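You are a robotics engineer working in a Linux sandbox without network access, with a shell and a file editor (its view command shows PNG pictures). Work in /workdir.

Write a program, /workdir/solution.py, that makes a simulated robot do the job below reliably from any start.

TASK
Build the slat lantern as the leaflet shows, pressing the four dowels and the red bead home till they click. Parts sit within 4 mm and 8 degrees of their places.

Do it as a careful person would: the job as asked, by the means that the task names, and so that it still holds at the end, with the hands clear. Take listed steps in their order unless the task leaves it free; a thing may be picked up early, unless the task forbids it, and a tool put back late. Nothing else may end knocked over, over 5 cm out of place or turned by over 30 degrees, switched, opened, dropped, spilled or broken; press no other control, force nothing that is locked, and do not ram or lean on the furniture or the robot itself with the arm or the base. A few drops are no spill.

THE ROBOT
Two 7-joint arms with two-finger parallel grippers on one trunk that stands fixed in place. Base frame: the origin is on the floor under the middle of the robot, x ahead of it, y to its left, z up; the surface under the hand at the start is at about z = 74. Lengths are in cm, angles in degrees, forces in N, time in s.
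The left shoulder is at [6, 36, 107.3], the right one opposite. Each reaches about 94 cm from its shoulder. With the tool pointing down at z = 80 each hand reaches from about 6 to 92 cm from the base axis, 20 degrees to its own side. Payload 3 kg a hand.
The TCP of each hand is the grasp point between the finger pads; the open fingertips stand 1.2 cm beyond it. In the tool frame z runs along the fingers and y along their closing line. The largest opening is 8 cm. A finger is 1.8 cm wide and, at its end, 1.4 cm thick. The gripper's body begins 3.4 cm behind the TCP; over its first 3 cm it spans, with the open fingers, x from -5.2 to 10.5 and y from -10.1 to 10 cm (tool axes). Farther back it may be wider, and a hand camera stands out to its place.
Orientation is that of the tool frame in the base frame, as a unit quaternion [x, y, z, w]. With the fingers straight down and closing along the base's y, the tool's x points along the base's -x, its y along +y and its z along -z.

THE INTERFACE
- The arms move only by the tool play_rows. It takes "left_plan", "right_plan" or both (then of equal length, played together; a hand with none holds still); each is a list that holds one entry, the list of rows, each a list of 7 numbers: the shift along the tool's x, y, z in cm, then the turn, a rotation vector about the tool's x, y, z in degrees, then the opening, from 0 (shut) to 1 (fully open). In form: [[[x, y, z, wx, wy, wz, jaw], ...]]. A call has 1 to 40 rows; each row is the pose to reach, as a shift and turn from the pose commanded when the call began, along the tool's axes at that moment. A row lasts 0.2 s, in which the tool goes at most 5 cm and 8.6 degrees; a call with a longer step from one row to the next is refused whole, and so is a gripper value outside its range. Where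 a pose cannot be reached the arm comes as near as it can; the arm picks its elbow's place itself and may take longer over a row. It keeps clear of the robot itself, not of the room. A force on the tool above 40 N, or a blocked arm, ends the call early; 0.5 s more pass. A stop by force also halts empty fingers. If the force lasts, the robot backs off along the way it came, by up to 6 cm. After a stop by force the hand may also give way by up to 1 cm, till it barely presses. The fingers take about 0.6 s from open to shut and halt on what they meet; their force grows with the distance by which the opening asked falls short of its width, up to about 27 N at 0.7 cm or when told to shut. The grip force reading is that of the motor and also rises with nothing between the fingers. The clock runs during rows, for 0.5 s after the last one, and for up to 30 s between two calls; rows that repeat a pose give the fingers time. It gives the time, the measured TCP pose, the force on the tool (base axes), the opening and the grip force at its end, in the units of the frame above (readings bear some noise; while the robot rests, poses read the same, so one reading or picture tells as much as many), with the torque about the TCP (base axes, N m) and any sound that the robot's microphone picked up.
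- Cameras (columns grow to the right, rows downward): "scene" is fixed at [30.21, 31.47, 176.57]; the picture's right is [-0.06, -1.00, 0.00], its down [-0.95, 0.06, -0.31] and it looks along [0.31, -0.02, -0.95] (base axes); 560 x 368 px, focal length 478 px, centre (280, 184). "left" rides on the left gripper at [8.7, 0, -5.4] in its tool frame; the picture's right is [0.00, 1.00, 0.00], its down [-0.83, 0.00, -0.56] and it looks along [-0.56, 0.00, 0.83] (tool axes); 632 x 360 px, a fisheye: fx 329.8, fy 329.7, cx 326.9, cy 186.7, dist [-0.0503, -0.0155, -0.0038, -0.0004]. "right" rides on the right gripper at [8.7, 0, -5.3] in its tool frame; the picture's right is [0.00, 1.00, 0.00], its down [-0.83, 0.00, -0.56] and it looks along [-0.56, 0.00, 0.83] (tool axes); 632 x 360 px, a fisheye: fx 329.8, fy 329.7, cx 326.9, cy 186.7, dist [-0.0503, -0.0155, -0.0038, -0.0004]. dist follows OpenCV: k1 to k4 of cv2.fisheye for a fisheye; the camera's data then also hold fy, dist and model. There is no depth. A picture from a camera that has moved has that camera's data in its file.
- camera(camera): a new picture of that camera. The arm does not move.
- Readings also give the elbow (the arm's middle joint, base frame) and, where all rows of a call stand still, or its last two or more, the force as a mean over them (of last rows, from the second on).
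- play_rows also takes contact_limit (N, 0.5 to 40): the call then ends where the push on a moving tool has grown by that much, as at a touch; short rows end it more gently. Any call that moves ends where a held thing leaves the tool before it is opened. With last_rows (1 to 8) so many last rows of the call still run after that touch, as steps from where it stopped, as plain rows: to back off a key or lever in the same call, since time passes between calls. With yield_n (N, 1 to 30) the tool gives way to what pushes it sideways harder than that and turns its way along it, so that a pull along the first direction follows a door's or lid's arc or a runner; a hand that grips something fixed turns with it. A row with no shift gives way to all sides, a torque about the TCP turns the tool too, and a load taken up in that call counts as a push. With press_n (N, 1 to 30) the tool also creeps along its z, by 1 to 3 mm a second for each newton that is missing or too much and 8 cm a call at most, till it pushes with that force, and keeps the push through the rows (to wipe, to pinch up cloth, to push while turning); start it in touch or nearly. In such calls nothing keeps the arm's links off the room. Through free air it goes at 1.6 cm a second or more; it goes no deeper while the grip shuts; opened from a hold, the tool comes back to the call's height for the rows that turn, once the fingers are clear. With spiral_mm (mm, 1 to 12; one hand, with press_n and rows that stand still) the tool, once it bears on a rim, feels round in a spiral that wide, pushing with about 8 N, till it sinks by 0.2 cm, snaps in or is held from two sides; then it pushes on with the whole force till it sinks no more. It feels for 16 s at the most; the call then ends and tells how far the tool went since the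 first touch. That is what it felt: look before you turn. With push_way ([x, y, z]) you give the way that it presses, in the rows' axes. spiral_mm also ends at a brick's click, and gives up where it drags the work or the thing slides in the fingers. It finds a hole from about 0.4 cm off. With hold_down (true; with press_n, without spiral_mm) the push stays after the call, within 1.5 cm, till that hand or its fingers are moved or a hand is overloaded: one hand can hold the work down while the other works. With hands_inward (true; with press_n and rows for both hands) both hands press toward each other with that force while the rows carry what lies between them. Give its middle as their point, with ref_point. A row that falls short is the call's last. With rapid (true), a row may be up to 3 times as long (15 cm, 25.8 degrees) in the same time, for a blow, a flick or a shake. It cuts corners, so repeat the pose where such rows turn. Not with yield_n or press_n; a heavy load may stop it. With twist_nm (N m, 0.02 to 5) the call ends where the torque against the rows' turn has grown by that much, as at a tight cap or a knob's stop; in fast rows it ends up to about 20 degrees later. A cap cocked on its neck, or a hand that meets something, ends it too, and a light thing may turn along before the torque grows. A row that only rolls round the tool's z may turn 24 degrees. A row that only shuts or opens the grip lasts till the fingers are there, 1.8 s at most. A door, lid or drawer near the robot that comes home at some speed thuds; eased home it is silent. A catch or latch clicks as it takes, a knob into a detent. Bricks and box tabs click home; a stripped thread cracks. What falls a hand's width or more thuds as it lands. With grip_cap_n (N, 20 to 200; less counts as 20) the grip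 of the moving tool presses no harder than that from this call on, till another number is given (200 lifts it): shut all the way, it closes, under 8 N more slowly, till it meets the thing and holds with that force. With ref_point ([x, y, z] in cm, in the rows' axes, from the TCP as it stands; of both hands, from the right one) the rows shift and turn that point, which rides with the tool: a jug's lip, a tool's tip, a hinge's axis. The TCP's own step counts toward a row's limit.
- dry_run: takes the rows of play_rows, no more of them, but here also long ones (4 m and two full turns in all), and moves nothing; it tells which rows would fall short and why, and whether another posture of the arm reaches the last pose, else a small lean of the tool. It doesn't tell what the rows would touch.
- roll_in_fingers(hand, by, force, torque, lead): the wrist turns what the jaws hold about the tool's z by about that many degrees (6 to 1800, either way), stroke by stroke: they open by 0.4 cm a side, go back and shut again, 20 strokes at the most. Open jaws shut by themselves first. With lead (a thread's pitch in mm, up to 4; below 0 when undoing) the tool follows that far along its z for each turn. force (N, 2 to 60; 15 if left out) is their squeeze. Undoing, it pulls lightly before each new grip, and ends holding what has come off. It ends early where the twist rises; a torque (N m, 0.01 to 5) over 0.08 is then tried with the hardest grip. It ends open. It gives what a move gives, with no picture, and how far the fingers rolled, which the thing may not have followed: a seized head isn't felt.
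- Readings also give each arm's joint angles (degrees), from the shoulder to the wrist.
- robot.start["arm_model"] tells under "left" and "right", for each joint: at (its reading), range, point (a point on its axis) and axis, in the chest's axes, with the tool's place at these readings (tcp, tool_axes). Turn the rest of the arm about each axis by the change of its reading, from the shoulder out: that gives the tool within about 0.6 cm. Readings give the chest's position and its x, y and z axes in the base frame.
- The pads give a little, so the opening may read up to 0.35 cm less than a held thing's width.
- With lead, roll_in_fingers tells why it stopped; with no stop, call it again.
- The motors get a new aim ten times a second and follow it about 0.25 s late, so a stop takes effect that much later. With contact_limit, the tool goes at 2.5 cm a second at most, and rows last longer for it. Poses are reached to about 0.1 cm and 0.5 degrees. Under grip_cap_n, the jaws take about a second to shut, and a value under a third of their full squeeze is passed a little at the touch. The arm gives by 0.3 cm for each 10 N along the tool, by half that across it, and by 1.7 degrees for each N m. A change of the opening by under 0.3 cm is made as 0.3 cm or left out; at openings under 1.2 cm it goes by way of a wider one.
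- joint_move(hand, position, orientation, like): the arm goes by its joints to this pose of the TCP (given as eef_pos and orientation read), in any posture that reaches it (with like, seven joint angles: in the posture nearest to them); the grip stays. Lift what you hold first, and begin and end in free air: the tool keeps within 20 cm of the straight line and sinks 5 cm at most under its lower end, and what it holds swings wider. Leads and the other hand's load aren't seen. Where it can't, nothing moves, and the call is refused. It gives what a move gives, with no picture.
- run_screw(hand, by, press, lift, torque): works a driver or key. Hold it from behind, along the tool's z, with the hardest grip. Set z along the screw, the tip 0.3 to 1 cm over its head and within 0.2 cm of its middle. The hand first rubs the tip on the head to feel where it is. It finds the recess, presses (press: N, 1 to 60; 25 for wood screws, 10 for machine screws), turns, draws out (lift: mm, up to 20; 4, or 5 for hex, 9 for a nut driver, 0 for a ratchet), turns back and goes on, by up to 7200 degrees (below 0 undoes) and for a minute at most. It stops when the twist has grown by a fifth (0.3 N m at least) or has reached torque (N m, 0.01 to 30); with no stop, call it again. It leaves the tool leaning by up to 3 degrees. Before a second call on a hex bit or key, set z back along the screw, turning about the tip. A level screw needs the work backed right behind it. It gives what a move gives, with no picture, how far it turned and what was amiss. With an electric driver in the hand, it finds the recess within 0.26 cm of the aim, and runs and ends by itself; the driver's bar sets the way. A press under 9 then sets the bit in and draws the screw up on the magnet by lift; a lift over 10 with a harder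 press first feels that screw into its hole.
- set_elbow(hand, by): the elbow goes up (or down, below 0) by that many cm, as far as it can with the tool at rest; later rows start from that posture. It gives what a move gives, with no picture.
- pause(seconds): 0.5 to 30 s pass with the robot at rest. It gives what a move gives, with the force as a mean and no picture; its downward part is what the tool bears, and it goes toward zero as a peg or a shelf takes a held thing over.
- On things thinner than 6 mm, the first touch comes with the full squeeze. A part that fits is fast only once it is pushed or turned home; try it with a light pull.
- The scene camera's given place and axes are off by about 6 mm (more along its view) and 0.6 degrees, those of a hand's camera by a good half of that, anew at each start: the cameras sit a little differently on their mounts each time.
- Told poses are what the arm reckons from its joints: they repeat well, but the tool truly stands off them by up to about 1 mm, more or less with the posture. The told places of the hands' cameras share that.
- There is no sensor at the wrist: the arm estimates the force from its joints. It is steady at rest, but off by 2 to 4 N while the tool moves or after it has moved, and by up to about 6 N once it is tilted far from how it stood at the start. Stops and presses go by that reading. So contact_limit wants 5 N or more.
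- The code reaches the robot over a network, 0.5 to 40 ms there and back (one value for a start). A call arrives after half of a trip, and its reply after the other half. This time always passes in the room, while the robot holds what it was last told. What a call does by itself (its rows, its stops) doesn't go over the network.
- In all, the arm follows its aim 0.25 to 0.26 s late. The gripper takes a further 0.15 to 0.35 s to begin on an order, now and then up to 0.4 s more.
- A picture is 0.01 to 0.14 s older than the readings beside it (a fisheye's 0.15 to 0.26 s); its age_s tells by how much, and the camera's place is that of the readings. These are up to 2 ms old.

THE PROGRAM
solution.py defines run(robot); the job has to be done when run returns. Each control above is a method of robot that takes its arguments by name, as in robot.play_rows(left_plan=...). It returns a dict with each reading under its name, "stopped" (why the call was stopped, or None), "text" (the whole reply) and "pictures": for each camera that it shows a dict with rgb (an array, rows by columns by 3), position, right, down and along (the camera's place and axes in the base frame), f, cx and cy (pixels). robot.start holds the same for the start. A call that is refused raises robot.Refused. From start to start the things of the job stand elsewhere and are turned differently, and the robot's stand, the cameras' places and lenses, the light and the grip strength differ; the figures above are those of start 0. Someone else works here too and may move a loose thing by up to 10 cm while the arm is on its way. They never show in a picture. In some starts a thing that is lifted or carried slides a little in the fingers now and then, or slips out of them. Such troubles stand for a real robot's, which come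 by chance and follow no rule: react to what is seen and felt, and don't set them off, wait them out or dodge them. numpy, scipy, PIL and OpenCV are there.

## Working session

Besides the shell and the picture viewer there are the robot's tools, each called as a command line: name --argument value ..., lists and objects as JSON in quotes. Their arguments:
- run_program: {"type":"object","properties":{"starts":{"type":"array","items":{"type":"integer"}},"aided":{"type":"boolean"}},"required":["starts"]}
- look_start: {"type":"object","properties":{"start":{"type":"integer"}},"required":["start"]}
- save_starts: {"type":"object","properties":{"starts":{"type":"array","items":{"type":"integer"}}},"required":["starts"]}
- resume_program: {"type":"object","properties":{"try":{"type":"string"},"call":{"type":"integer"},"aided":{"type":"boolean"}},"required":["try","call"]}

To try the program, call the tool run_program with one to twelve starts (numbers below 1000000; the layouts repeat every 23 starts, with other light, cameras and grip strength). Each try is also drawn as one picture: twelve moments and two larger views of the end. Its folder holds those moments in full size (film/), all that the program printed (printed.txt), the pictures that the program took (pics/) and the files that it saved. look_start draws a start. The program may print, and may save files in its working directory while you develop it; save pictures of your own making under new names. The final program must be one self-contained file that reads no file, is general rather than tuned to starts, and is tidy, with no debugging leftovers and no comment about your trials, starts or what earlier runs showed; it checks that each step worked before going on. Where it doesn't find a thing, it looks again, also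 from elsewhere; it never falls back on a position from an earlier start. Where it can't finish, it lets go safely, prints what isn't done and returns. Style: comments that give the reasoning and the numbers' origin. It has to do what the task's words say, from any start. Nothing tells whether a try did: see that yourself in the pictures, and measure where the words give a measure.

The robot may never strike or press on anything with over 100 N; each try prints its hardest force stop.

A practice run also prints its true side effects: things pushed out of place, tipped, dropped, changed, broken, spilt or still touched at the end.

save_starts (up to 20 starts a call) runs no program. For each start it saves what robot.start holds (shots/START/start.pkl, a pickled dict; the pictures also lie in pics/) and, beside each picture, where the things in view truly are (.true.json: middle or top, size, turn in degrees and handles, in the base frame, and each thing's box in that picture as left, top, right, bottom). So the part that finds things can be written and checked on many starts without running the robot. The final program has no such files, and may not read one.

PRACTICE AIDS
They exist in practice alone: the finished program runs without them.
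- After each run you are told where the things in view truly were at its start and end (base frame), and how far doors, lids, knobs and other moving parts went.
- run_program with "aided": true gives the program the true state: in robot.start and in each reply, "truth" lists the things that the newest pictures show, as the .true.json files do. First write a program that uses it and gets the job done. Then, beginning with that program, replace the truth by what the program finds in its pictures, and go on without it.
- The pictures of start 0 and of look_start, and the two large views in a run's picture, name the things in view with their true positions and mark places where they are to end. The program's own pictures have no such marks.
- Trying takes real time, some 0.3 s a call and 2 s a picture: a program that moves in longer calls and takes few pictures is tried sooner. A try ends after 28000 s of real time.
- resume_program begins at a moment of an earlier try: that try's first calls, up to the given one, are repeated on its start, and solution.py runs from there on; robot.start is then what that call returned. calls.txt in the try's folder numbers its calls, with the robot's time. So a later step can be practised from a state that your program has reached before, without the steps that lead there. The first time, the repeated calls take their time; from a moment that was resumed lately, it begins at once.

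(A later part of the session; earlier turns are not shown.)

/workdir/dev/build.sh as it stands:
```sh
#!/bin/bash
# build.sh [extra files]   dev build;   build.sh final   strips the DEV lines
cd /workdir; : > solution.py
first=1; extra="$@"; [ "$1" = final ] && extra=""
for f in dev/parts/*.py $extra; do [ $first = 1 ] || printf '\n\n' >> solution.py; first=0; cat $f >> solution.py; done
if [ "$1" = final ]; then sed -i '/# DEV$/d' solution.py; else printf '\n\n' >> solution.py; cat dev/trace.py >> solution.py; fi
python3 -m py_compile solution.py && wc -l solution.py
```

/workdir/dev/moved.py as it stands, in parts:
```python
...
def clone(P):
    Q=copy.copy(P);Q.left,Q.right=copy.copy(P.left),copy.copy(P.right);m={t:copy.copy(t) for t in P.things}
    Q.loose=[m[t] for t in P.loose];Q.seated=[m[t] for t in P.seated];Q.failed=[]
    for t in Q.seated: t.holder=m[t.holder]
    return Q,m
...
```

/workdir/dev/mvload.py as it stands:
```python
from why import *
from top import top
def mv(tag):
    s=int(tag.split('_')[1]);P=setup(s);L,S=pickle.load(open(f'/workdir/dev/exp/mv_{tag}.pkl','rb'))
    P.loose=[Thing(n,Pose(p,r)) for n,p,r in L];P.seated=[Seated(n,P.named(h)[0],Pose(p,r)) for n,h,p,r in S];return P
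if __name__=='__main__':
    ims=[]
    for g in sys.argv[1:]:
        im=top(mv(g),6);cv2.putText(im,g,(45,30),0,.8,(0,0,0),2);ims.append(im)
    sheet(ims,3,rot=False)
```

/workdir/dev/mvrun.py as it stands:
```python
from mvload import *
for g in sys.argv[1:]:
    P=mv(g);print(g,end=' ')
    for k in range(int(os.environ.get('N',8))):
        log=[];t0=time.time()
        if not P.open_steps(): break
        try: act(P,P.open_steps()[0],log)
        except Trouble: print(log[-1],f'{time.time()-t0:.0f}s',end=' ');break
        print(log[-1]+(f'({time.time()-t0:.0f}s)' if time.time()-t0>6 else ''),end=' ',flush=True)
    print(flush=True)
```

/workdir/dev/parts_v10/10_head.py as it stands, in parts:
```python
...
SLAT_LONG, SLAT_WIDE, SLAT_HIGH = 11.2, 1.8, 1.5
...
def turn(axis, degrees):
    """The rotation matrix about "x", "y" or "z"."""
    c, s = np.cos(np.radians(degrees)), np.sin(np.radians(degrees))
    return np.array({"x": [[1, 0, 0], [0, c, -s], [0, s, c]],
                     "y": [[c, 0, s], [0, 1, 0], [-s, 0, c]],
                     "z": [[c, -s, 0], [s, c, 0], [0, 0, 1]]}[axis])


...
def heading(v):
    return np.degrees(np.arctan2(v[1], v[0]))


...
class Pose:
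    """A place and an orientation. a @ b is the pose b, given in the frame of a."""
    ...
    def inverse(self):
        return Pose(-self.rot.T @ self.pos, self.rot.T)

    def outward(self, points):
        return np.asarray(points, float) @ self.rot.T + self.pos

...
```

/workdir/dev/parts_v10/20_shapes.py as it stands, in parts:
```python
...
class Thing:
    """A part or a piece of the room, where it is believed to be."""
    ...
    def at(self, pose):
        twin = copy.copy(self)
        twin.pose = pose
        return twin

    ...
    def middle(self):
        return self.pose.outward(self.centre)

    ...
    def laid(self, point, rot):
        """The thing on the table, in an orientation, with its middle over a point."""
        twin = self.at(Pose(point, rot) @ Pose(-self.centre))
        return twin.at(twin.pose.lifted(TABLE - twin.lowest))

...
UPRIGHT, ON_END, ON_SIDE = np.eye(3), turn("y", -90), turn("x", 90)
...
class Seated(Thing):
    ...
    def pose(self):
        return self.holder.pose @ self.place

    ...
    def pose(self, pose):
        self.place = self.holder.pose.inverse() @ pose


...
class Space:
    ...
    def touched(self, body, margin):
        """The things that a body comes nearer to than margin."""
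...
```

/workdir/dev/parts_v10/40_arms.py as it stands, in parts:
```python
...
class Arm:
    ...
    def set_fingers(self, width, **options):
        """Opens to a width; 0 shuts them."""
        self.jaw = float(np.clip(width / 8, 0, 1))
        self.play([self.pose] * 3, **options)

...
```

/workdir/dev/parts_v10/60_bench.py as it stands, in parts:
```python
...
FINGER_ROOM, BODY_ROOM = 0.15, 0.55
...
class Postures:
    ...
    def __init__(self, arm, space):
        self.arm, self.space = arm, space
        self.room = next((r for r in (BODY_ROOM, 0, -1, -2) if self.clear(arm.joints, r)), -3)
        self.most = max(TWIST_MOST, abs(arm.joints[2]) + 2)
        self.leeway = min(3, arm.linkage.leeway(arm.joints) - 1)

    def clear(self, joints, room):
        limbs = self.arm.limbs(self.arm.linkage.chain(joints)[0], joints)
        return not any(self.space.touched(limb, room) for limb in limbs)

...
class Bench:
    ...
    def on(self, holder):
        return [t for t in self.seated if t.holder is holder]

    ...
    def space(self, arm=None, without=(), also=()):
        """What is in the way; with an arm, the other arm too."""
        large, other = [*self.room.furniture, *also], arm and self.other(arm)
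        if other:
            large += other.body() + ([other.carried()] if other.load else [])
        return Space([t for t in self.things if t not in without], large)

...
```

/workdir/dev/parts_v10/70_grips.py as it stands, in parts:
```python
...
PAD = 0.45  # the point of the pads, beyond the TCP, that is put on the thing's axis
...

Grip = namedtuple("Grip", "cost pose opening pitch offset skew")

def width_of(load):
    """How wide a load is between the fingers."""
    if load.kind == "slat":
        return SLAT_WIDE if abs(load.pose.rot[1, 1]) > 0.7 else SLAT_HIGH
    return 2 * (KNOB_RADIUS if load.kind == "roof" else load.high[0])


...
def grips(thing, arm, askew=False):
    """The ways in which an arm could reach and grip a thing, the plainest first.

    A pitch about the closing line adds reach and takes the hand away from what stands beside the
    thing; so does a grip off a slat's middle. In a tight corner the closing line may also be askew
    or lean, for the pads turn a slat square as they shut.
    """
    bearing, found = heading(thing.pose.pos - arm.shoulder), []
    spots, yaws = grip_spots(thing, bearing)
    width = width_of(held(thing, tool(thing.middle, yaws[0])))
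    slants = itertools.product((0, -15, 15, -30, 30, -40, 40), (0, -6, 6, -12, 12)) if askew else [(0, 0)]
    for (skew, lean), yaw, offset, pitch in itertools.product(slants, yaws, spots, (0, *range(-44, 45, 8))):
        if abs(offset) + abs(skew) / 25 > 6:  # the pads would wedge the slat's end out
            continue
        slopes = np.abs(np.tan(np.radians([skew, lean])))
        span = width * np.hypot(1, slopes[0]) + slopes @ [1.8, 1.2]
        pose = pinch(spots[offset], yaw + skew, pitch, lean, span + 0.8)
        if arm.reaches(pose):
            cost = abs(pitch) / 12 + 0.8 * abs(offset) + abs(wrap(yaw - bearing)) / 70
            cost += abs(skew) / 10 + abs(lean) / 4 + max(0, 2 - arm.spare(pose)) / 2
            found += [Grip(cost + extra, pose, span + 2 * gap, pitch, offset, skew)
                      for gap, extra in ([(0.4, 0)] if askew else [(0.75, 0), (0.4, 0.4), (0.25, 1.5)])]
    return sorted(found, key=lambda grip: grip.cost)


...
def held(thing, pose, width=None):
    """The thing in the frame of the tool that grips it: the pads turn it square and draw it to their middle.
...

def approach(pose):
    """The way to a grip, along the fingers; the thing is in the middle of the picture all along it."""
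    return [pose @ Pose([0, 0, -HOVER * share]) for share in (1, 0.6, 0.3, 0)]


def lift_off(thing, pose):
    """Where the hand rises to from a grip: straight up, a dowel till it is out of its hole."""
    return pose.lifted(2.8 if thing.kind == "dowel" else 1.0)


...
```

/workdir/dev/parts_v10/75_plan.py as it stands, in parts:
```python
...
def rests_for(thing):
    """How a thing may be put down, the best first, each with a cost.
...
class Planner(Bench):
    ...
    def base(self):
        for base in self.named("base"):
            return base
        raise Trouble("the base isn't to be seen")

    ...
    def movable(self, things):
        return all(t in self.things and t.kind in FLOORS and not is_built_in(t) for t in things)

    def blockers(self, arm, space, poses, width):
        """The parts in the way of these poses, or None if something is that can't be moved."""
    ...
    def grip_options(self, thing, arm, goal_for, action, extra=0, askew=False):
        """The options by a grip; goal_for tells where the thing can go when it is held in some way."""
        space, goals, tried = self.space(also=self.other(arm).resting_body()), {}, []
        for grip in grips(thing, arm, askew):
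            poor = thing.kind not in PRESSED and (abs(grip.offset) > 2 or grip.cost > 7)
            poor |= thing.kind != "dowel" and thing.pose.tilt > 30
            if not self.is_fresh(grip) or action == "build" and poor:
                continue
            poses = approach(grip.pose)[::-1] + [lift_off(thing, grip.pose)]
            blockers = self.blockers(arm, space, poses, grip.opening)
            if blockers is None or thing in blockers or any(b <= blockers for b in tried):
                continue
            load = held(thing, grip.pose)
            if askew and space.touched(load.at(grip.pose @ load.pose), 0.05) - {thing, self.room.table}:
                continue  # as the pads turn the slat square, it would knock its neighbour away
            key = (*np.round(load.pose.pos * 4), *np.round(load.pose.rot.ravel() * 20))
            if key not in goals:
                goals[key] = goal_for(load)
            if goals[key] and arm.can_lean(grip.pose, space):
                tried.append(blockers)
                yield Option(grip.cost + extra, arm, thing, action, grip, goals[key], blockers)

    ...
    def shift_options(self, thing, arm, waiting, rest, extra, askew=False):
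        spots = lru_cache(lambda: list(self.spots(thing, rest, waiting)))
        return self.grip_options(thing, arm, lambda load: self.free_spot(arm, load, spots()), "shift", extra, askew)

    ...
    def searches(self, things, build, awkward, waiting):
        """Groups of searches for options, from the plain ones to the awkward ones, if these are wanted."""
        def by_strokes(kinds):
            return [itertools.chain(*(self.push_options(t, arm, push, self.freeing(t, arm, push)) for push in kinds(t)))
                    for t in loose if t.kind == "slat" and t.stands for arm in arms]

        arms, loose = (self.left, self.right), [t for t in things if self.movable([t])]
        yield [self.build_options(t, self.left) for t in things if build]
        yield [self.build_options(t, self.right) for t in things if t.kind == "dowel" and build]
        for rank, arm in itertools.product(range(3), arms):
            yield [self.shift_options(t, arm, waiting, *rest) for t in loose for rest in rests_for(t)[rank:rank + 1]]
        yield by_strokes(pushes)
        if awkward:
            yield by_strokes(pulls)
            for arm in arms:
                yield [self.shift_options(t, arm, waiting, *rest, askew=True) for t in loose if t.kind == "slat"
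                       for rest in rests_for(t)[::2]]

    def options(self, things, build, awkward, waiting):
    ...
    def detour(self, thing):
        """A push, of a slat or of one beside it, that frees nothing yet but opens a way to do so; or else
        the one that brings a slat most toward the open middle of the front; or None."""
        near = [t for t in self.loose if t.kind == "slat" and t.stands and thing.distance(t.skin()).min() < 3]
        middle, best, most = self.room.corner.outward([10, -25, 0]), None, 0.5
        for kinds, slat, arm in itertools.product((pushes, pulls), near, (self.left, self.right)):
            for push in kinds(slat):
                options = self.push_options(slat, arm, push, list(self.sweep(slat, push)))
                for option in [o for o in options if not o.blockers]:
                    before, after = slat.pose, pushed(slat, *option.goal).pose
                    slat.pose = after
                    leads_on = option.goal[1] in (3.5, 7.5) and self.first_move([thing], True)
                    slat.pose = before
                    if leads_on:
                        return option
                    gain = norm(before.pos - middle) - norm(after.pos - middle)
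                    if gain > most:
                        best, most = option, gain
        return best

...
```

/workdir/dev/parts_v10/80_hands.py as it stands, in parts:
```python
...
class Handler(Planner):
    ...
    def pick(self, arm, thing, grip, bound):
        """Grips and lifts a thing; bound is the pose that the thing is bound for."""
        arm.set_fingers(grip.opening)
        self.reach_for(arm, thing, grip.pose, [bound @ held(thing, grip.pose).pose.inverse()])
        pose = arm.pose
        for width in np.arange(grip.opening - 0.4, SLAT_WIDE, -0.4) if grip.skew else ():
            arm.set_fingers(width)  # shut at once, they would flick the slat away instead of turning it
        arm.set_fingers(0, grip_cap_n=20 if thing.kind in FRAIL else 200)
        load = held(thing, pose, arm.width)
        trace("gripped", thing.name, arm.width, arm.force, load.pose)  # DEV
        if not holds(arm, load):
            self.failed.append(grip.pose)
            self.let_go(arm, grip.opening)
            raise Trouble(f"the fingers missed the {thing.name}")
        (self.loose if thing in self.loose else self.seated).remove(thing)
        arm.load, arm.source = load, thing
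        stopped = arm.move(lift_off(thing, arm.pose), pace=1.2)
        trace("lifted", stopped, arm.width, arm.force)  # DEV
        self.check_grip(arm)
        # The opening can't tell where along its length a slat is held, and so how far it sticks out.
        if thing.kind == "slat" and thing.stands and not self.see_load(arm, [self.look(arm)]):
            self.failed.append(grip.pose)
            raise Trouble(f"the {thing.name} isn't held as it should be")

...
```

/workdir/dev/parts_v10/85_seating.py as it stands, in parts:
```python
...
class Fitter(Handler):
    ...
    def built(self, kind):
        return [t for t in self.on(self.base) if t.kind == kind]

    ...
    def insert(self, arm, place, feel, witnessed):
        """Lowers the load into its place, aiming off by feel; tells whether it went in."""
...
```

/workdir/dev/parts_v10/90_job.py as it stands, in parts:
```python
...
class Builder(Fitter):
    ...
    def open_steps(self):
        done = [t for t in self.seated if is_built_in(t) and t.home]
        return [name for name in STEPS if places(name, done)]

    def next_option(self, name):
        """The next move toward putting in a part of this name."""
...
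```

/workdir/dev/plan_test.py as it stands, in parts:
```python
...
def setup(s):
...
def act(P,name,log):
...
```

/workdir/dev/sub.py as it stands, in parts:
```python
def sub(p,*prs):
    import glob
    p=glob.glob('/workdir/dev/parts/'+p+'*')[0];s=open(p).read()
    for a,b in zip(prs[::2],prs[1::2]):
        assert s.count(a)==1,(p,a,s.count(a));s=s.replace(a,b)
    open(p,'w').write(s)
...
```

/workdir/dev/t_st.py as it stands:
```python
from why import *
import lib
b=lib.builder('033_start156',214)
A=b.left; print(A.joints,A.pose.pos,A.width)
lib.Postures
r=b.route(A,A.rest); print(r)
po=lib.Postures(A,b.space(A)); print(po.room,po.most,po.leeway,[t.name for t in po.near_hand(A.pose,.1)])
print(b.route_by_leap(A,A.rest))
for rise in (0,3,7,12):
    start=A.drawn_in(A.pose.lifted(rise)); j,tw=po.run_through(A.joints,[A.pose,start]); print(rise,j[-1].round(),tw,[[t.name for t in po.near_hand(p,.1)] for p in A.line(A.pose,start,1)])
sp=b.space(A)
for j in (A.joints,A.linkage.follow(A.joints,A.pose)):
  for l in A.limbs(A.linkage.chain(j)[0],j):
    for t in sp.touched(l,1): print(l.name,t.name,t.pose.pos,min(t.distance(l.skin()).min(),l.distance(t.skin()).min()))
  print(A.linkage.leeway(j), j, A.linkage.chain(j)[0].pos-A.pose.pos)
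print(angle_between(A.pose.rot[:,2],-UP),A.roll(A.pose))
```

```bash
cd /workdir; cat dev/plan_test.py dev/plan_all.sh dev/mvwhy.py dev/why.py; cp -r dev/parts dev/parts_v10; dev/build.sh
```

```text
import sys,time; sys.path.insert(0,'/workdir/dev')
from lib import *
class R: pass
LEAF={3:(84,19.2),14:(84,17.3)}
def walk(arm,way,pace=2.5):
    n=0
    for st in way:
        if isinstance(st,Pose):
            for p in arm.line(arm.pose,st,pace)+[st]: arm.joints=arm.linkage.follow(arm.joints,p)
            arm.pose=st
        else: arm.pose,arm.joints=st;n+=1
    return n
def setup(s):
    r=R();r.start=pickle.load(open(f'/workdir/shots/{s}/start.pkl','rb'))
    P=Builder(r);o=offset(s);f=LEAF.get(s,(83.4,16))
    P.room=Room(standing(51.95,51.75+o),standing(f[0],f[1]+o))
    P.loose=[t for t in truethings(s) if t.name!='dowel'];rack=Thing('rack',standing(79.5,-6.5+o,90));P.loose.append(rack)
    P.seated=[Seated('dowel',rack,Pose([k*4,0,.4])) for k in(-1.5,-.5,.5,1.5)]
    for c in SURV:
        if c%23==s: P.loose+=[Thing(n,Pose(p,r)) for n,p,r in pickle.load(open(f'/workdir/dev/cal/cal{c}.pkl','rb'))[1] if n=='bead']
    if not P.named('bead'): P.loose.append(Thing('bead',next(P.spots(Thing('bead',standing(0,0)),UPRIGHT))))
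    walk(P.right,[P.right.rest]);walk(P.left,[tool([56,22,105],0,8)])
    for arm in (P.left,P.right):
        for x,y,z,yaw,pitch in LOOKOUTS[arm.side]:
            if go(P,arm,arm.drawn_in(P.room.corner@tool([x,y,z],yaw,pitch)))=='!': print('no lookout',arm.side,x,y)
        go(P,arm,arm.rest)
    return P
def go(P,arm,goal,then=()):
    w=P.route(arm,goal,then);L=''
    if not w: w=P.route_by_leap(arm,goal,then);L='LEAP'
    if not w and len(then)>1: w=P.route(arm,goal,then[:1]);L='SHORT'
    if not w: walk(arm,[goal]);return '!'
    top=max(p.pos[2] for p in w if isinstance(p,Pose))-max(arm.pose.pos[2],goal.pos[2])
    n=walk(arm,w);TW.append(abs(arm.joints[2]));J6.append(arm.joints[5])
    return L+'~'*n+(f'^{top:.0f}' if arm.load and top>2.6 else '')
TW=[];J6=[]
def act(P,name,log):
    try: o=P.next_option(name)
    except Trouble: log.append(f'NONE({name}@{[tuple(t.pose.pos[:2].round(1).tolist()) for t in P.named(name)]})');raise
    t=o.thing;A=o.arm;tag=f'{t.name[0]+t.name.split()[-1][0]}{"R" if A is P.right else ""}'+(f'p{o.grip.pitch}' if o.grip.pitch else '')+(f'o{o.grip.offset}' if o.grip.offset else '')
    B=P.other(A)
    if not B.pose.close_to(B.rest): tag+=go(P,B,B.rest).replace('!','!park')
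    A.width=o.grip.opening
    nxt=o.grip.pose.shifted(t.pose.rot@o.goal[0].way*o.goal[1]) if o.action=='push' else (o.goal.lifted(2) if o.action=='shift' else (P.base.pose@o.goal).lifted(aim_height(t.name)-o.goal.pos[2]))@held(t,o.grip.pose).pose.inverse()
    tag+=go(P,A,A.drawn_in(approach(o.grip.pose)[0]),[o.grip.pose,nxt]).replace('!','!route');walk(A,[o.grip.pose])
    if o.action=='push':
        pu,L=o.goal;w=t.pose.rot@pu.way;e=o.grip.pose.shifted(w*(L+.3));walk(A,[e,approach(e)[0]])
        t.pose=pushed(t,pu,L).pose;log.append(("PULL" if pu.in_hole else "PUSH")+f'{(w*L)[:2].round().astype(int)}{"@%.1f"%pu.spot[0] if pu.spot[0] else ""}:{tag}');return False
    load=held(t,o.grip.pose);A.width=width_of(load)
    (P.loose if t in P.loose else P.seated).remove(t)
    walk(A,[lift_off(t,o.grip.pose)]);A.load=load
    try:
        if o.action=='shift':
            p=o.goal;e=p@load.pose.inverse()
            tag+=go(P,A,e.lifted(1+slide_of(t.name)),[e]).replace('!','!carry');walk(A,[e,approach(e)[0]])
            t=Thing(t.name,p) if isinstance(t,Seated) else t;t.pose=p;t.pose=t.laid(t.middle,UPRIGHT).pose if 5<p.tilt<30 else p;P.loose.append(t);log.append('SHIFT'+('' if t.stands else 'end' if t.pose.rot[2,0]**2>.9 else 'side')+':'+tag+str(t.pose.pos[:2].round().astype(int)));return False
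        pl=o.goal;e=P.base.pose@pl@load.pose.inverse()
        tag+=go(P,A,e.lifted(aim_height(t.name)-pl.pos[2])).replace('!','!carry');e=e.lifted(entry(t.name)[1]-pl.pos[2]);walk(A,[e,A.drawn_in(approach(e)[0])])
        P.seated.append(Seated(t.name,P.base,pl));log.append(tag if tag[2:] else '.');return True
    finally: A.load=None
def whole(P,log,most=60):
    skip=set()
    for k in range(most):
        names=[n for n in P.open_steps() if n not in skip]
        if not names: return
        try: act(P,names[0],log)
        except Trouble:
            if names[0] not in('tea light','green slat'): return
            skip.add(names[0]);P.loose=[t for t in P.loose if t.name!=names[0]]
    log.append('LOOP')
if __name__=='__main__':
  for s in [int(a) for a in sys.argv[1:]]:
    t0=time.time();P=setup(s);log=[];whole(P,log)
    print(s,f'{time.time()-t0:.0f}s tw{max(TW):.0f} j6>{min(J6):.0f}',' '.join(log),flush=True)
#!/bin/bash
cd /workdir; L="${@:-$(seq 0 22)}"
echo $L | tr ' ' '\n' | OMP_NUM_THREADS=1 xargs -P2 -I{} sh -c 'timeout 900 python3 dev/plan_test.py {} 2>&1 | tail -3 | grep . || echo {} TIMEOUT' | sort -n | sed 's/ddp12 ddp20 ddp28 ddp36/D4/'
from mvload import *
from collections import Counter
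P=mv(sys.argv[1]);name=sys.argv[2];xy=np.array(eval(sys.argv[3]));t=min(P.named(name),key=lambda t:norm(t.pose.pos[:2]-xy));A=P.left;sp=P.space()
for push in pulls(t)+(pushes(t) if sys.argv[4:] else []):
    H=(claws if push.in_hole else hooks)(t,A,push);ok=[h for h in H if P.blockers(A,sp,approach(h.pose),0) is not None]
    sw=list(P.sweep(t,push));fr=list(P.freeing(t,A,push))
    c=Counter(x.split(':')[0] for h in H for x in parts(P,A,sp,h.pose,0))
    print('hole' if push.in_hole else 'side',t.pose.outward(push.spot)[:2].round(1),(t.pose.rot@push.way)[:2].round(1),'hooks',len(H),len(ok),'sweep',len(sw) and sw[-1][0],'freeing',[(float(l),[b.name for b in B]) for l,B in fr][:3],'opts',[[b.name for b in o.blockers] for o in P.push_options(t,A,push,fr)][:3], '' if ok else c.most_common(3))
import sys; sys.path.insert(0,'/workdir/dev')
from plan_test import *
def parts(P,A,sp,pose,w):
    out=[]
    for n,b,r in [('fing',A.finger_pair(pose,w),FINGER_ROOM)]+[(k,Thing('h',pose,[s]),BODY_ROOM) for k,s in zip('body box cam stalk link knob'.split(),HAND.solids)]+[(l.name,l,BODY_ROOM) for l in A.limbs(pose)]:
        for t in sp.touched(b,r):
            d=min(t.distance(b.skin()).min(),b.distance(t.skin()).min());out.append(f'{n}/{t.name}:{d:.1f}')
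    return out
def hard(s,name,xy):
    P=setup(s);t=min(P.named(name),key=lambda t:norm(t.pose.pos[:2]-xy));P.loose=[x for x in P.loose if x is t or x.kind!='slat'];return P,t
def explain(P,arm,goal,then=()):
    sp=P.space(arm)
    print('ROUTE',arm.side,'from',arm.pose.pos,to_vector(arm.pose.rot@DOWN),'to',goal.pos,to_vector(goal.rot@DOWN),'joints',arm.joints.round(),'spare %.1f %.1f roll %.0f %.0f steep %.0f'%(arm.spare(arm.pose),arm.spare(goal),arm.roll(arm.pose),arm.roll(goal),angle_between(goal.rot[:,2],-UP)))
    for nm,p in(('start',arm.pose),('goal',goal)):
        print(' ',nm,[t.name for t in in_way(arm,sp,p,load=arm.load,room=.1,limbs=False)],[t.name for t in in_way(arm,sp,p,load=arm.load,room=.35,limbs=False)],parts(P,arm,sp,p,arm.width))
    W=[];we=Postures.with_elbow
    def w2(*a): W.append(a);return we(*a)
    Postures.with_elbow=w2;r=P.route(arm,goal,then);Postures.with_elbow=we;print('  elbow tries',len(W),'ok' if r else 'NONE')
    for a in W[:1]+W[-1:]:
        poses=[arm.pose,*a[1],*then];j=arm.joints;k=0
        for u,v in zip(poses,poses[1:]):
            for p in arm.line(u,v,2.5):
                j=arm.linkage.follow(j,p);T=[(l.name,t.name) for l in arm.limbs(arm.linkage.chain(j)[0],j) for t in sp.touched(l,BODY_ROOM)]
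                if (T or arm.linkage.leeway(j)<3 or abs(j[2])>TWIST_MOST) and k<1: print('   bad',p.pos,j.round(),T);k+=1
        print('   end',j.round(),T,arm.linkage.leeway(j))
    return r
2766 solution.py
```

```bash
cd /workdir/dev; python3 mvload.py 9_18_0 9_18_1 9_18_2; cat sub.py; cat top.py | head -40
```

```text
def sub(p,*prs):
    import glob
    p=glob.glob('/workdir/dev/parts/'+p+'*')[0];s=open(p).read()
    for a,b in zip(prs[::2],prs[1::2]):
        assert s.count(a)==1,(p,a,s.count(a));s=s.replace(a,b)
    open(p,'w').write(s)
def cut(p,a,b,new):
    """replace from a (inclusive) to b (exclusive; None = end)"""
    import glob
    p=glob.glob('/workdir/dev/parts/'+p+'*')[0];s=open(p).read()
    assert s.count(a)==1,(p,a,s.count(a));i=s.index(a);j=len(s) if b is None else s.index(b,i+1)
    open(p,'w').write(s[:i]+new+s[j:])
import sys; sys.path.insert(0,'/workdir/dev')
from plan_test import *
COL=dict(red=(220,40,40),orange=(255,140,0),yellow=(230,210,0),green=(0,160,60),blue=(40,80,220))
def top(P,k=7,extra=()):
    c=P.room.corner.pos;im=np.full((56*k,84*k,3),235,np.uint8)
    def px(p): return np.stack([(c[1]+5-p[:,1])*k,(c[0]+52-p[:,0])*k],1).round().astype(np.int32)
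    for t in P.room.furniture[1:]+P.things+list(extra):
        for s in t.solids:
            cv2.polylines(im,[cv2.convexHull(px(t.pose.outward(s.corners)))],True,COL.get(t.name.split()[0],(60,60,60)),2 if t in P.things else 1)
    cv2.polylines(im,[px(c+np.array([[50,0,0],[0,0,0],[0,-90,0]]))],False,(150,150,150),1)
    return im
if __name__=='__main__':
    ims=[]
    for s in map(int,sys.argv[1:]):
        im=top(setup(s));cv2.putText(im,str(s),(45,30),0,1,(0,0,0),2);ims.append(im)
    sheet(ims,3,rot=False)
```

View /workdir/v/a.png

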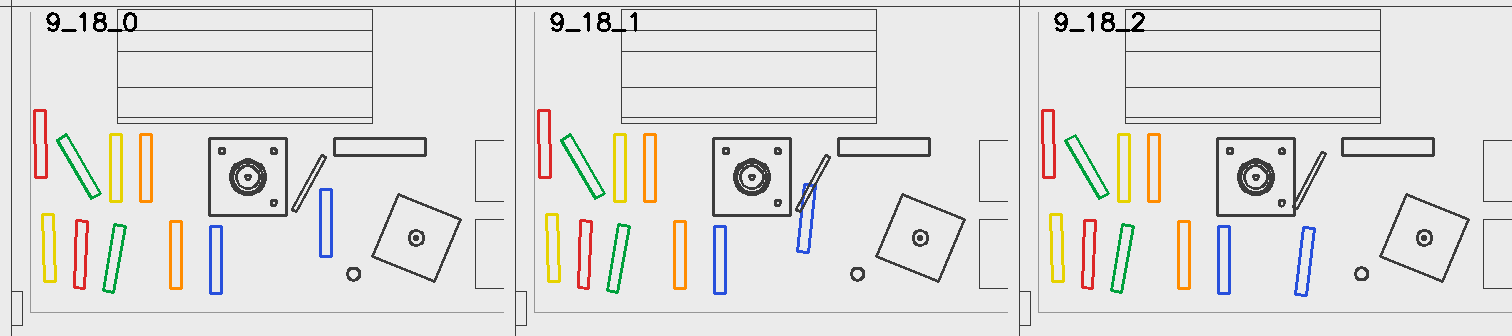

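```bash
cd /workdir/dev; cat > /tmp/e1.py <<'EOF'
import sys; sys.path.insert(0,'/workdir/dev')
from sub import *
sub('70','''    thing; so does a grip off a slat's middle. In a tight corner the closing line may also be askew
    or lean, for the pads turn a slat square as they shut.
''','''    thing; so does a grip off a slat's middle. In a tight corner the closing line may also be askew
    or lean, for the pads turn a slat or a dowel square as they shut.
''',
'''    slants = itertools.product((0, -15, 15, -30, 30, -40, 40), (0, -6, 6, -12, 12)) if askew else [(0, 0)]
''','''    slants = SLANTS[thing.kind] if askew else [(0, 0)]
''',
'''        if abs(offset) + abs(skew) / 25 > 6:  # the pads would wedge the slat's end out
''','''        if askew and abs(offset) + abs(skew) / 25 > thing.high.max() - thing.centre.max() + 0.4:
            continue  # the pads would wedge its end out
XX''',
'''XX            continue
''','',
'''Grip = namedtuple(''','''# How far the closing line may be askew and lean. A dowel is so thin that it may be far askew.
SLANTS = {"slat": list(itertools.product((0, -15, 15, -30, 30, -40, 40), (0, -6, 6, -12, 12))),
          "dowel": list(itertools.product((-15, 15, -30, 30, -45, 45, -60, 60), (0,)))}

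Grip = namedtuple(''')
sub('75','''                yield [self.shift_options(t, arm, waiting, *rest, askew=True) for t in loose if t.kind == "slat"
                       for rest in rests_for(t)[::2]]
''','''                yield [self.shift_options(t, arm, waiting, *rest, askew=True) for t in loose
                       if t.kind in SLANTS and t in self.loose for rest in rests_for(t)[::2]]
''')
EOF
python3 /tmp/e1.py; grep -n "centre\|def high\|self.high\|bounds" parts/20_shapes.py; sed -n 95,200p parts/20_shapes.py
```

```text
12:        self.low, self.high = np.array(low, float), np.array(high, float)
17:        over = np.maximum(self.low - points, points - self.high)
23:        a, b = (self.low - eye) / ways, (self.high - eye) / ways
28:        step = max(0.5, norm(self.high - self.low) / 22)
30:                for a, b in zip(self.low, self.high)]
45:        self.high = np.array([self.radius, self.radius, heights.max()])
50:                         np.maximum(self.low[2] - points[..., 2], points[..., 2] - self.high[2])], -1)
110:        self.high = np.max([s.high for s in self.solids], 0)
111:        self.bounds = np.vstack([box_corners(s.low, s.high) for s in self.solids])
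112:        self.centre, self.kind = (self.low + self.high) / 2, name.split()[-1]
129:        return self.pose.outward(self.bounds)[:, 2].min()
138:        return self.pose.outward(self.centre)
142:        return self.at(self.pose @ Pose(self.centre, rot) @ Pose(-self.centre))
146:        twin = self.at(Pose(point, rot) @ Pose(-self.centre))
272:        self.low, self.high = shifts + [t.low for t in self.things], shifts + [t.high for t in self.things]
276:        spread = body.pose.outward(body.bounds) @ self.axes
277:        near = ((spread.min(1) < self.high + margin) & (spread.max(1) > self.low - margin)).all(1)
    "roof": [block(ROOF_SIDE, ROOF_SIDE, ROOF_HIGH, "wood"),
             post(KNOB_RADIUS, ROOF_HIGH, KNOB_TOP), post(PIN_RADIUS, KNOB_TOP, PIN_TOP)],
    "bead": [Round(BEAD_FOOT + [(1.65, BEAD_RADIUS), (1.87, 0.93), (2.03, 0.72), (BEAD_HIGH, 0.45)], "red")],
    "hole": [post(0.41, -0.19, -0.18, "black")],  # in the base, under its chamfer
    **{colour + " slat": [block(SLAT_LONG, SLAT_WIDE, SLAT_HIGH, colour)] for colour in LAYERS},
}


class Thing:
    """A part or a piece of the room, where it is believed to be."""

    def __init__(self, name, pose, solids=None):
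        self.name, self.pose = name, pose
        self.solids = SOLIDS[name] if solids is None else solids
        self.low = np.min([s.low for s in self.solids], 0)
        self.high = np.max([s.high for s in self.solids], 0)
        self.bounds = np.vstack([box_corners(s.low, s.high) for s in self.solids])
        self.centre, self.kind = (self.low + self.high) / 2, name.split()[-1]

    @property
    def is_round(self):
        return isinstance(self.solids[0], Round)

    @property
    def rests(self):
        """Whether it rests squarely on the table, whichever side is up."""
        return np.abs(self.pose.rot[2]).max() > 0.9999 and abs(self.lowest - TABLE) < 0.05

    @property
    def stands(self):
        return self.rests and self.pose.tilt < 1

    @property
    def lowest(self):
        return self.pose.outward(self.bounds)[:, 2].min()

    def at(self, pose):
        twin = copy.copy(self)
        twin.pose = pose
        return twin

    @property
    def middle(self):
        return self.pose.outward(self.centre)

    def turned(self, rot):
        """The thing, turned in its own axes about its middle."""
        return self.at(self.pose @ Pose(self.centre, rot) @ Pose(-self.centre))

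    def laid(self, point, rot):
        """The thing on the table, in an orientation, with its middle over a point."""
        twin = self.at(Pose(point, rot) @ Pose(-self.centre))
        return twin.at(twin.pose.lifted(TABLE - twin.lowest))

    def corners(self):
        return self.pose.outward(np.vstack([s.corners for s in self.solids]))

    def skin(self):
        """Points on the surface."""
        return self.pose.outward(np.vstack([s.skin for s in self.solids]))

    def distance(self, points):
        own = self.pose.inward(points)
        return np.min([s.distance(own) for s in self.solids], 0)

    def hides(self, eye, points, depth=0.25):
        """Which points lie at least depth behind the thing's surface, seen from the eye."""
        eye, hidden = self.pose.inward(eye), np.zeros(len(points), bool)
        ways = self.pose.inward(points) - eye
        for solid in self.solids:
            enter, leave = solid.crossing(eye, ways)
            hidden |= (np.minimum(leave, 1) - np.maximum(enter, 0)) * norm(ways) > depth
        return hidden


# How a thing can rest: as it should, and the ways in which it may have fallen.
UPRIGHT, ON_END, ON_SIDE = np.eye(3), turn("y", -90), turn("x", 90)
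OVER = turn("x", 180)
TIPPED = turn("x", 22)  # let go like this, bead and tea light fall onto their feet; they topple from 37 on
REVERSIBLE = ("slat", "dowel", "bead", "shade")  # these are the same either way up


def turns_of(thing):
    """The turns about its axis that leave a thing looking the same."""
    step = 15 if thing.is_round else 90 if thing.kind in ("roof", "base") else 180
    return [Pose(rot=turn("z", yaw)) for yaw in range(0, 360, step)]


class Seated(Thing):
    """A part that sits on another thing, at a place in that one's frame, and moves with it."""

    def __init__(self, name, holder, place):
        self.holder, self.home = holder, True  # a push fit is not home till it has clicked
        super().__init__(name, holder.pose @ place)

    @property
    def pose(self):
        return self.holder.pose @ self.place

    @pose.setter
    def pose(self, pose):
        self.place = self.holder.pose.inverse() @ pose


# The hand in the tool frame, from the given measures and from its outline as the other hand's
# camera sees it: body, the small box on its back, camera, camera's stalk, wrist, wrist's knob.
```

```bash
cd /workdir/dev; cat > /tmp/e2.py <<'EOF'
import sys; sys.path.insert(0,'/workdir/dev')
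from sub import *
sub('70','''        if askew and abs(offset) + abs(skew) / 25 > thing.high.max() - thing.centre.max() + 0.4:
''','''        if askew and abs(offset) + abs(skew) / 25 > max(thing.high - thing.centre) + 0.4:
''',
'''def approach(pose):''','''def squaring(thing, grip):
    """The thing on its way, as the pads of an askew grip turn it square."""
    pads = Pose(grip.pose.outward([0, 0, PAD]))
    angles = np.linspace(grip.skew, 0, abs(grip.skew) // 12, endpoint=False)
    return [thing.at(pads @ Pose(rot=turn("z", angle)) @ pads.inverse() @ thing.pose) for angle in angles]


def approach(pose):''')
sub('75','''            load = held(thing, grip.pose)
            if askew and space.touched(load.at(grip.pose @ load.pose), 0.05) - {thing, self.room.table}:
                continue  # as the pads turn the slat square, it would knock its neighbour away
''','''            if any(space.touched(t, 0.05) - {thing, self.room.table} for t in squaring(thing, grip)):
                continue  # it would knock its neighbour away
            load = held(thing, grip.pose)
''',
'''                    if gain > most:
''','''                    if gain > most and slat is thing:
''',
'''        the one that brings a slat most toward the open middle of the front; or None."""''',
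'''        the one that brings the slat most toward the open middle of the front; or None."""''')
sub('80','''        for width in np.arange(grip.opening - 0.4, SLAT_WIDE, -0.4) if grip.skew else ():
            arm.set_fingers(width)  # shut at once, they would flick the slat away instead of turning it
''','''        for width in np.arange(grip.opening - 0.4, width_of(held(thing, pose)), -0.4) if grip.skew else ():
            arm.set_fingers(width)  # shut at once, they would flick the thing away instead of turning it
''')
sub('60','''        self.room = next((r for r in (BODY_ROOM, 0, -1, -2) if self.clear(arm.joints, r)), -3)
''','''        self.room = next((r for r in (BODY_ROOM, 0, -1, -2) if self.clear(arm.joints, r + 0.15)), -3)
''')
EOF
python3 /tmp/e2.py; ./build.sh; time N=3 python3 mvrun.py 9_18_0 9_18_2; python3 t_st.py | head
```

```text
2777 solution.py
9_18_0 NONE(dowel@[(77.9, 2.9)]) 96s 
9_18_2 NONE(dowel@[(69.5, 8.9)]) 22s 
[ -16.9   37.8   32.7  123.9  -63.1    3.1 -131.3] [60.58 10.34 82.86] 0.0
None
-2 50.0 3 []
[<lib.Pose object at 0x7fdccee55670>, Leap(pose=<lib.Pose object at 0x7fdccee54e90>, joints=array([ -2.526, -12.132,   4.858, 138.626,   1.273,  53.466,   1.504])), <lib.Pose object at 0x7fdccedca5d0>]
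0 [ -17.   38.   33.  124.  -63.    3. -131.] 32.74666245965473 [[], []]
3 [ -17.   38.   33.  124.  -63.    3. -131.] inf [[], [], [], []]
7 [ -17.   38.   33.  124.  -63.    3. -131.] inf [[], [], [], [], [], [], [], []]
12 [ -17.   38.   33.  124.  -63.    3. -131.] inf [[], [], [], [], [], [], [], [], [], [], [], [], []]
elbow wall [52.  51.8 74. ] -0.9746314047885165
36.1 [ -16.9   37.8   32.7  123.9  -63.1    3.1 -131.3] [-0.001 -0.063 -0.026]
real	1m59.302s
user	1m59.279s
sys	0m0.069s
```

```bash
cd /workdir/dev; cat > t_dw.py <<'EOF'
from mvload import *
from collections import Counter
P=mv(sys.argv[1]);t=[x for x in P.loose if x.name=='dowel'][0];print(t.pose.pos,t.middle,t.pose.rot[:,2],P.base.pose.pos,[d.pose.pos for d in P.on(P.base)])
for A in (P.left,P.right):
  sp=P.space();G=grips(t,A,True);c=Counter()
  for g in G:
    b=P.blockers(A,sp,approach(g.pose)[::-1]+[lift_off(t,g.pose)],g.opening)
    if b is None:
        c[g.skew,'x']+=1;continue
    sq={x.name for u in squaring(t,g) for x in sp.touched(u,0.05)-{t,P.room.table}}
    c[g.skew,tuple(sorted(x.name for x in b)),tuple(sq)]+=1
    if not sq and not b: print(g.skew,g.offset,g.pitch,g.opening)
  print(A.side,len(G),c)
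EOF
python3 t_dw.py 9_18_0; python3 t_dw.py 9_18_2
```

```text
[77.906  2.922 74.4  ] [73.43   5.366 74.4  ] [-0.878  0.479 -0.   ] [74.5   15.505 74.   ] [array([74.5  , 15.505, 76.4  ]), array([74.5  , 15.505, 76.4  ]), array([78.818, 11.259, 74.95 ]), array([78.904, 19.813, 74.95 ]), array([70.102, 11.226, 74.951])]
left 951 Counter({(15, 'x'): 190, (30, 'x'): 158, (60, 'x'): 135, (45, 'x'): 128, (-15, 'x'): 95, (-60, 'x'): 91, (-30, 'x'): 80, (-45, 'x'): 72, (-60, (), ('base',)): 1, (60, ('blue slat',), ('blue slat',)): 1})
right 743 Counter({(15, 'x'): 140, (-15, 'x'): 122, (30, 'x'): 114, (45, 'x'): 88, (60, 'x'): 87, (-30, 'x'): 66, (-45, 'x'): 54, (-60, 'x'): 41, (-60, (), ('base',)): 8, (-60, (), ('blue slat',)): 7, (-45, (), ('blue slat',)): 6, (-45, ('blue slat',), ('base',)): 4, (-60, (), ('blue slat', 'base')): 3, (-45, (), ('base',)): 2, (60, ('blue slat',), ('blue slat',)): 1})
[69.478  8.921 74.4  ] [74.006  6.573 74.4  ] [ 0.888 -0.46  -0.   ] [74.496 15.507 74.   ] [array([74.496, 15.507, 76.4  ]), array([74.496, 15.507, 76.4  ]), array([78.811, 11.259, 74.95 ]), array([78.901, 19.813, 74.95 ]), array([70.095, 11.23 , 74.951])]
left 951 Counter({(15, 'x'): 190, (30, 'x'): 158, (60, 'x'): 136, (45, 'x'): 128, (-15, 'x'): 95, (-60, 'x'): 91, (-30, 'x'): 80, (-45, 'x'): 72, (-60, (), ('base',)): 1})
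right 567 Counter({(15, 'x'): 122, (30, 'x'): 100, (60, 'x'): 80, (45, 'x'): 78, (-15, 'x'): 76, (-60, 'x'): 40, (-45, 'x'): 38, (-30, 'x'): 22, (-60, (), ('base',)): 10, (-45, (), ('base',)): 1})
```

```bash
cd /workdir; for r in $(grep -l "dowel has slipped" runs/*/printed.txt | xargs -n1 dirname); do echo "$r $(tail -1 $r/printed.txt | cut -c1-60)"; grep -h "missing dowel" $r/trace.txt | head -2 | cut -c1-150; done 2>/dev/null | head -60; cat dev/fallen.py | head -40
```

```text
runs/025_start92 Not done: tea light, shade, dowel, red slat, orange slat, ye
import sys,re,time; sys.path.insert(0,'/workdir/dev')
import lib
from lib import *
def cases(runs):
    """(run, drop call, end call, name, where) for each injected or real drop"""
    out=[]
    for run in runs:
        L=open(f'/workdir/runs/{run}/trace.txt').read().splitlines();last=None;src=None
        for l in L:
            c=int(l[1:l.index(']')])
            m=re.search(r'===== .* : \w+ (.*) (left|right) \[(.*?)\]',l)
            if m: src=(m.group(1),np.array(m.group(3).split(),float));last=c
            m=re.search(r'\] missing (.*?) (\(|None)',l)
            if m and src and m.group(1)==src[0] and last is not None: out.append((run,last,c,*src));last=None
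    return out
def load(case):
    run,a,c,name,pos=case;b=builder(run,a);t=min([t for t in b.things if t.name==name],key=lambda t:norm(t.pose.pos-pos))
    (b.loose if t in b.loose else b.seated).remove(t)
    cp=callpics(run);ks=[k for k in cp if a<k<=c][-10:];st,cams=laststate(run,a)
    V=[mkview(ld(cp[k]),cams,reading(run,k,ld(cp[k])['side'])[2]) for k in ks]
    for arm in (b.left,b.right): arm.joints,arm.pose,arm.width=reading(run,c,arm.side)
    return b,V,name
RUNS=[os.path.basename(r) for r in sorted(glob.glob('/workdir/runs/023_*'))]
if __name__=='__main__':
    C=cases(RUNS if not sys.argv[1:] or not sys.argv[1].startswith('0') or len(sys.argv[1])<3 else [os.path.basename(r) for r in sorted(glob.glob('/workdir/runs/'+sys.argv.pop(1)+'*'))]);ims=[]
    for i,c in enumerate(C):
        if sys.argv[1:] and str(i) not in sys.argv[1:]: continue
        b,V,name=load(c);t0=time.time();S=[]
        lib.trace=lambda *a:S.append(a)
        f=find_anyhow(name,V,b.room,b.things)
        print(i,c[0],c[2],name,f'{time.time()-t0:.0f}s',f and (f.middle.round(1),round(f.pose.tilt),bool(f.rests)),[(float(s),*m.round(1).tolist(),t) for s,m,t,r in S[-1][2]][:4],[(a[1].round(1).tolist(),round(float(a[2]),2)) for a in S[:-1]],flush=True)
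        if f:
            for v in best_views(f,V,b.things,2): ims.append(crop(v,draw(v,[f],1,others=b.things),f.middle,1,110))
    if ims: sheet(ims,6)
```

```bash
cd /workdir; ls runs | sed 's/_start.*//' | sort | uniq -c | tail -20 | tr '\n' ' '; echo; grep -H "missing dowel" runs/*/trace.txt | cut -c1-170 | awk -F: '{if(c[$1]++<2)print}' | head -40; echo; grep -H "dowel" runs/*/printed.txt | grep -v "Not done" | cut -c1-130 | head -30
```

```text
      2 017       6 018       1 019       6 020       1 021       8 022       6 023      10 024      12 025       1 026       1 027       1 028      12 029      12 030      12 031       1 032      12 033       1 034       1 035       1 036 
runs/023_start50/trace.txt:[178] missing dowel None None
runs/023_start50/trace.txt:[251] missing dowel None None
runs/023_start54/trace.txt:[212] missing dowel (72.41,1.26,74.40 r[ 53.6 -89.5 -89.5]) 90.00
runs/023_start58/trace.txt:[138] missing dowel (80.53,-13.99,76.17 r[   0.  -126.6 -127.5]) 89.60
runs/024_start70/trace.txt:[201] missing dowel (80.51,-14.06,76.27 r[ -1.4 126.6 127.4]) 89.64
runs/024_start70/trace.txt:[324] missing dowel (66.86,-6.59,74.40 r[68.6 70.3 70.3]) 90.00
runs/024_start71/trace.txt:[188] missing dowel (73.04,8.18,74.00 r[ 0.   0.  35.4]) 0.00
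runs/024_start72/trace.txt:[148] missing dowel (70.82,6.54,74.00 r[ -0.    0.  127.9]) 0.00
runs/024_start72/trace.txt:[181] missing dowel (67.36,21.20,74.00 r[ 0. -0. 19.]) 0.00
runs/024_start73/trace.txt:[136] missing dowel (75.81,-8.26,74.00 r[ 0.  -0.  33.2]) 0.00
runs/024_start73/trace.txt:[197] missing dowel None None
runs/024_start74/trace.txt:[177] missing dowel (69.37,8.36,74.00 r[  0.    0.  108.2]) 0.00
runs/024_start75/trace.txt:[183] missing dowel (80.57,-4.01,76.07 r[89.7 -0.4 -0.4]) 89.69
runs/024_start75/trace.txt:[269] missing dowel (77.16,-10.01,74.00 r[-0.  -0.  16.8]) 0.00
runs/024_start76/trace.txt:[185] missing dowel (69.49,11.33,76.01 r[ 7.9  5.4 78. ]) 8.86
runs/025_start105/trace.txt:[167] missing dowel (73.36,0.90,74.00 r[  0.    0.  136.6]) 0.00
runs/030_start136/trace.txt:[85] missing dowel (78.22,1.20,74.40 r[90.  -0.3 -0.3]) 90.00
runs/030_start136/trace.txt:[85] missing dowel None None
runs/033_start156/trace.txt:[159] missing dowel (77.91,2.92,74.40 r[ 53.3 -89.8 -89.8]) 90.00
runs/033_start156/trace.txt:[222] missing dowel (69.44,8.91,74.40 r[80.4 48.1 48.1]) 90.00

runs/016_start10/printed.txt:open: ['tea light', 'shade', 'dowel', 'red slat', 'orange slat', 'yellow slat', 'green slat', 'blue s
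runs/016_start9/printed.txt:open: ['tea light', 'shade', 'dowel', 'red slat', 'orange slat', 'yellow slat', 'green slat', 'blue sl
runs/018_start8/printed.txt:open: ['shade', 'dowel', 'red slat', 'orange slat', 'yellow slat', 'green slat', 'blue slat', 'roof', 
runs/020_start2/printed.txt:the dowel doesn't go in
runs/020_start2/printed.txt:the dowel isn't seen in its place
runs/020_start2/printed.txt:no dowel is to be found
runs/020_start2/printed.txt:no dowel is to be found
runs/020_start2/printed.txt:open: ['dowel', 'red slat', 'orange slat', 'yellow slat', 'green slat', 'blue slat', 'roof', 'bead']
runs/022_start58/printed.txt:open: ['shade', 'dowel', 'red slat', 'orange slat', 'yellow slat', 'green slat', 'blue slat', 'roof',
runs/023_start50/printed.txt:no dowel is to be found
runs/023_start50/printed.txt:no dowel is to be found
runs/023_start50/printed.txt:no dowel is to be found
runs/023_start50/printed.txt:no dowel is to be found
runs/023_start50/printed.txt:no dowel is to be found
runs/023_start50/printed.txt:no dowel is to be found
runs/023_start50/printed.txt:no dowel is to be found
runs/023_start50/printed.txt:no dowel is to be found
runs/023_start50/printed.txt:no dowel is to be found
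runs/023_start50/printed.txt:no dowel is to be found
runs/023_start50/printed.txt:no dowel is to be found
runs/023_start50/printed.txt:no dowel is to be found
runs/023_start50/printed.txt:no dowel is to be found
runs/023_start50/printed.txt:no dowel is to be found
runs/023_start50/printed.txt:no dowel is to be found
runs/023_start50/printed.txt:no dowel is to be found
runs/023_start50/printed.txt:no dowel is to be found
runs/023_start50/printed.txt:no dowel is to be found
runs/023_start50/printed.txt:no dowel is to be found
runs/023_start50/printed.txt:no dowel is to be found
runs/023_start50/printed.txt:no dowel is to be found
```

```bash
cd /workdir/dev; cat > /tmp/e3.py <<'EOF'
import sys; sys.path.insert(0,'/workdir/dev')
from sub import *
sub('75','''            blockers = self.blockers(arm, space, poses, grip.opening)
            if blockers is None or thing in blockers or any(b <= blockers for b in tried):
                continue
            if any(space.touched(t, 0.05) - {thing, self.room.table} for t in squaring(thing, grip)):
                continue  # it would knock its neighbour away
''','''            blockers = self.blockers(arm, space, poses, grip.opening)
            if blockers is None or thing in blockers:
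                continue
            blockers |= {t for s in squaring(thing, grip) for t in space.touched(s, 0.05)} - {thing, self.room.table}
            if not self.movable(blockers) or any(b <= blockers for b in tried):
                continue
''')
EOF
python3 /tmp/e3.py; ./build.sh; cat > dowmc.py <<'EOF'
"""Monte Carlo: a dowel falls on its way from the rack to the base and lies on the table. dowmc.py SEED layouts"""
from moved import *
seed=int(sys.argv[1])
for s in [int(a) for a in sys.argv[2:]]:
    rng=np.random.default_rng(seed*100+s);P=setup(s);n=0
    for k in range(40):
        name=P.open_steps()[0]
        if name.endswith('slat'): break
        try: o=P.next_option(name)
        except Trouble: break
        if name=='dowel' and o.thing.name=='dowel':
            Q,m=clone(P);u=m[o.thing];Q.seated.remove(u);sp=Q.space();a,b=u.pose.pos,(Q.base.pose@o.goal).pos if o.action=='build' else o.goal.pos
            for _ in range(200):
                f=a+rng.uniform(0,1)*(b-a)+rng.normal(0,2,3);yaw=rng.uniform(0,360)
                d=Thing('dowel',Pose()).laid(f+turn('z',yaw)[:,0]*rng.uniform(1,6),turn('z',yaw)@ON_END)
                if not sp.touched(d,0.02)-{Q.room.table}: break
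            Q.loose.append(d);log=[];t0=time.time();ok=True;p1=d.middle;y1=heading(d.pose.rot[:,2]);nd=len(Q.built('dowel'))
            save=[(x.name,x.pose.pos,x.pose.rot) for x in Q.loose],[(x.name,x.holder.name,x.place.pos,x.place.rot) for x in Q.seated]
            try:
                for j in range(12):
                    if not [x for x in Q.loose if x.name=='dowel']: break
                    act(Q,'dowel',log)
                else: ok=False
            except Trouble: ok=False
            print('ok  ' if ok else 'FAIL',s,k,nd,(p1-Q.base.pose.pos)[:2].round(1),round(y1),f'{time.time()-t0:.0f}s',' '.join(log[-5:]),flush=True)
            if not ok: pickle.dump(save,open(f'/workdir/dev/exp/mv_{seed}_{s}_{k}.pkl','wb'))
        act(P,name,[])
EOF
(OMP_NUM_THREADS=1 timeout 550 python3 dowmc.py 11 0 2 4 6 8 10 12 > /tmp/d1.txt 2>&1 &  OMP_NUM_THREADS=1 timeout 550 python3 dowmc.py 11 1 3 5 7 9 11 13 > /tmp/d2.txt 2>&1; wait); cat /tmp/d1.txt /tmp/d2.txt | cut -c1-170
```

```text
2778 solution.py
FAIL 0 8 0 [ 8.4 -8.3] -104 40s . . . NONE(dowel@[(83.1, 22.6)])
Traceback (most recent call last):
  File "/workdir/dev/dowmc.py", line 12, in <module>
    Q,m=clone(P);u=m[o.thing];Q.seated.remove(u);sp=Q.space();a,b=u.pose.pos,(Q.base.pose@o.goal).pos if o.action=='build' else o.goal.pos
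                              ~~~~~~~~~~~~~~~^^^
ValueError: list.remove(x): x not in list
FAIL 1 4 0 [-1.5 -8.2] -8 44s ddp28 ddp20^7 ddp12 NONE(dowel@[(68.0, 8.2)])
FAIL 1 5 1 [  7.9 -17.3] 99 8s ddp12^9 ddp20 NONE(dowel@[(83.2, -6.8)])
ok   1 6 2 [ -5.9 -13.8] 70 8s ddp-44~~
FAIL 1 7 3 [-0.2 -8.1] -4 21s NONE(dowel@[(69.2, 7.9)])
ok   3 3 0 [  5.5 -11.8] 136 23s SHIFTend:ddp20o-3^9[ 56 -16] ddRp-44~ dd^9 . .
ok   3 4 1 [ -2.5 -18. ] 7 4s ddp-44o-4~~^5
```

```bash
cd /workdir/dev; python3 mvload.py 11_0_8 11_1_4 11_1_5 11_1_7
```

```text
(no output)
```

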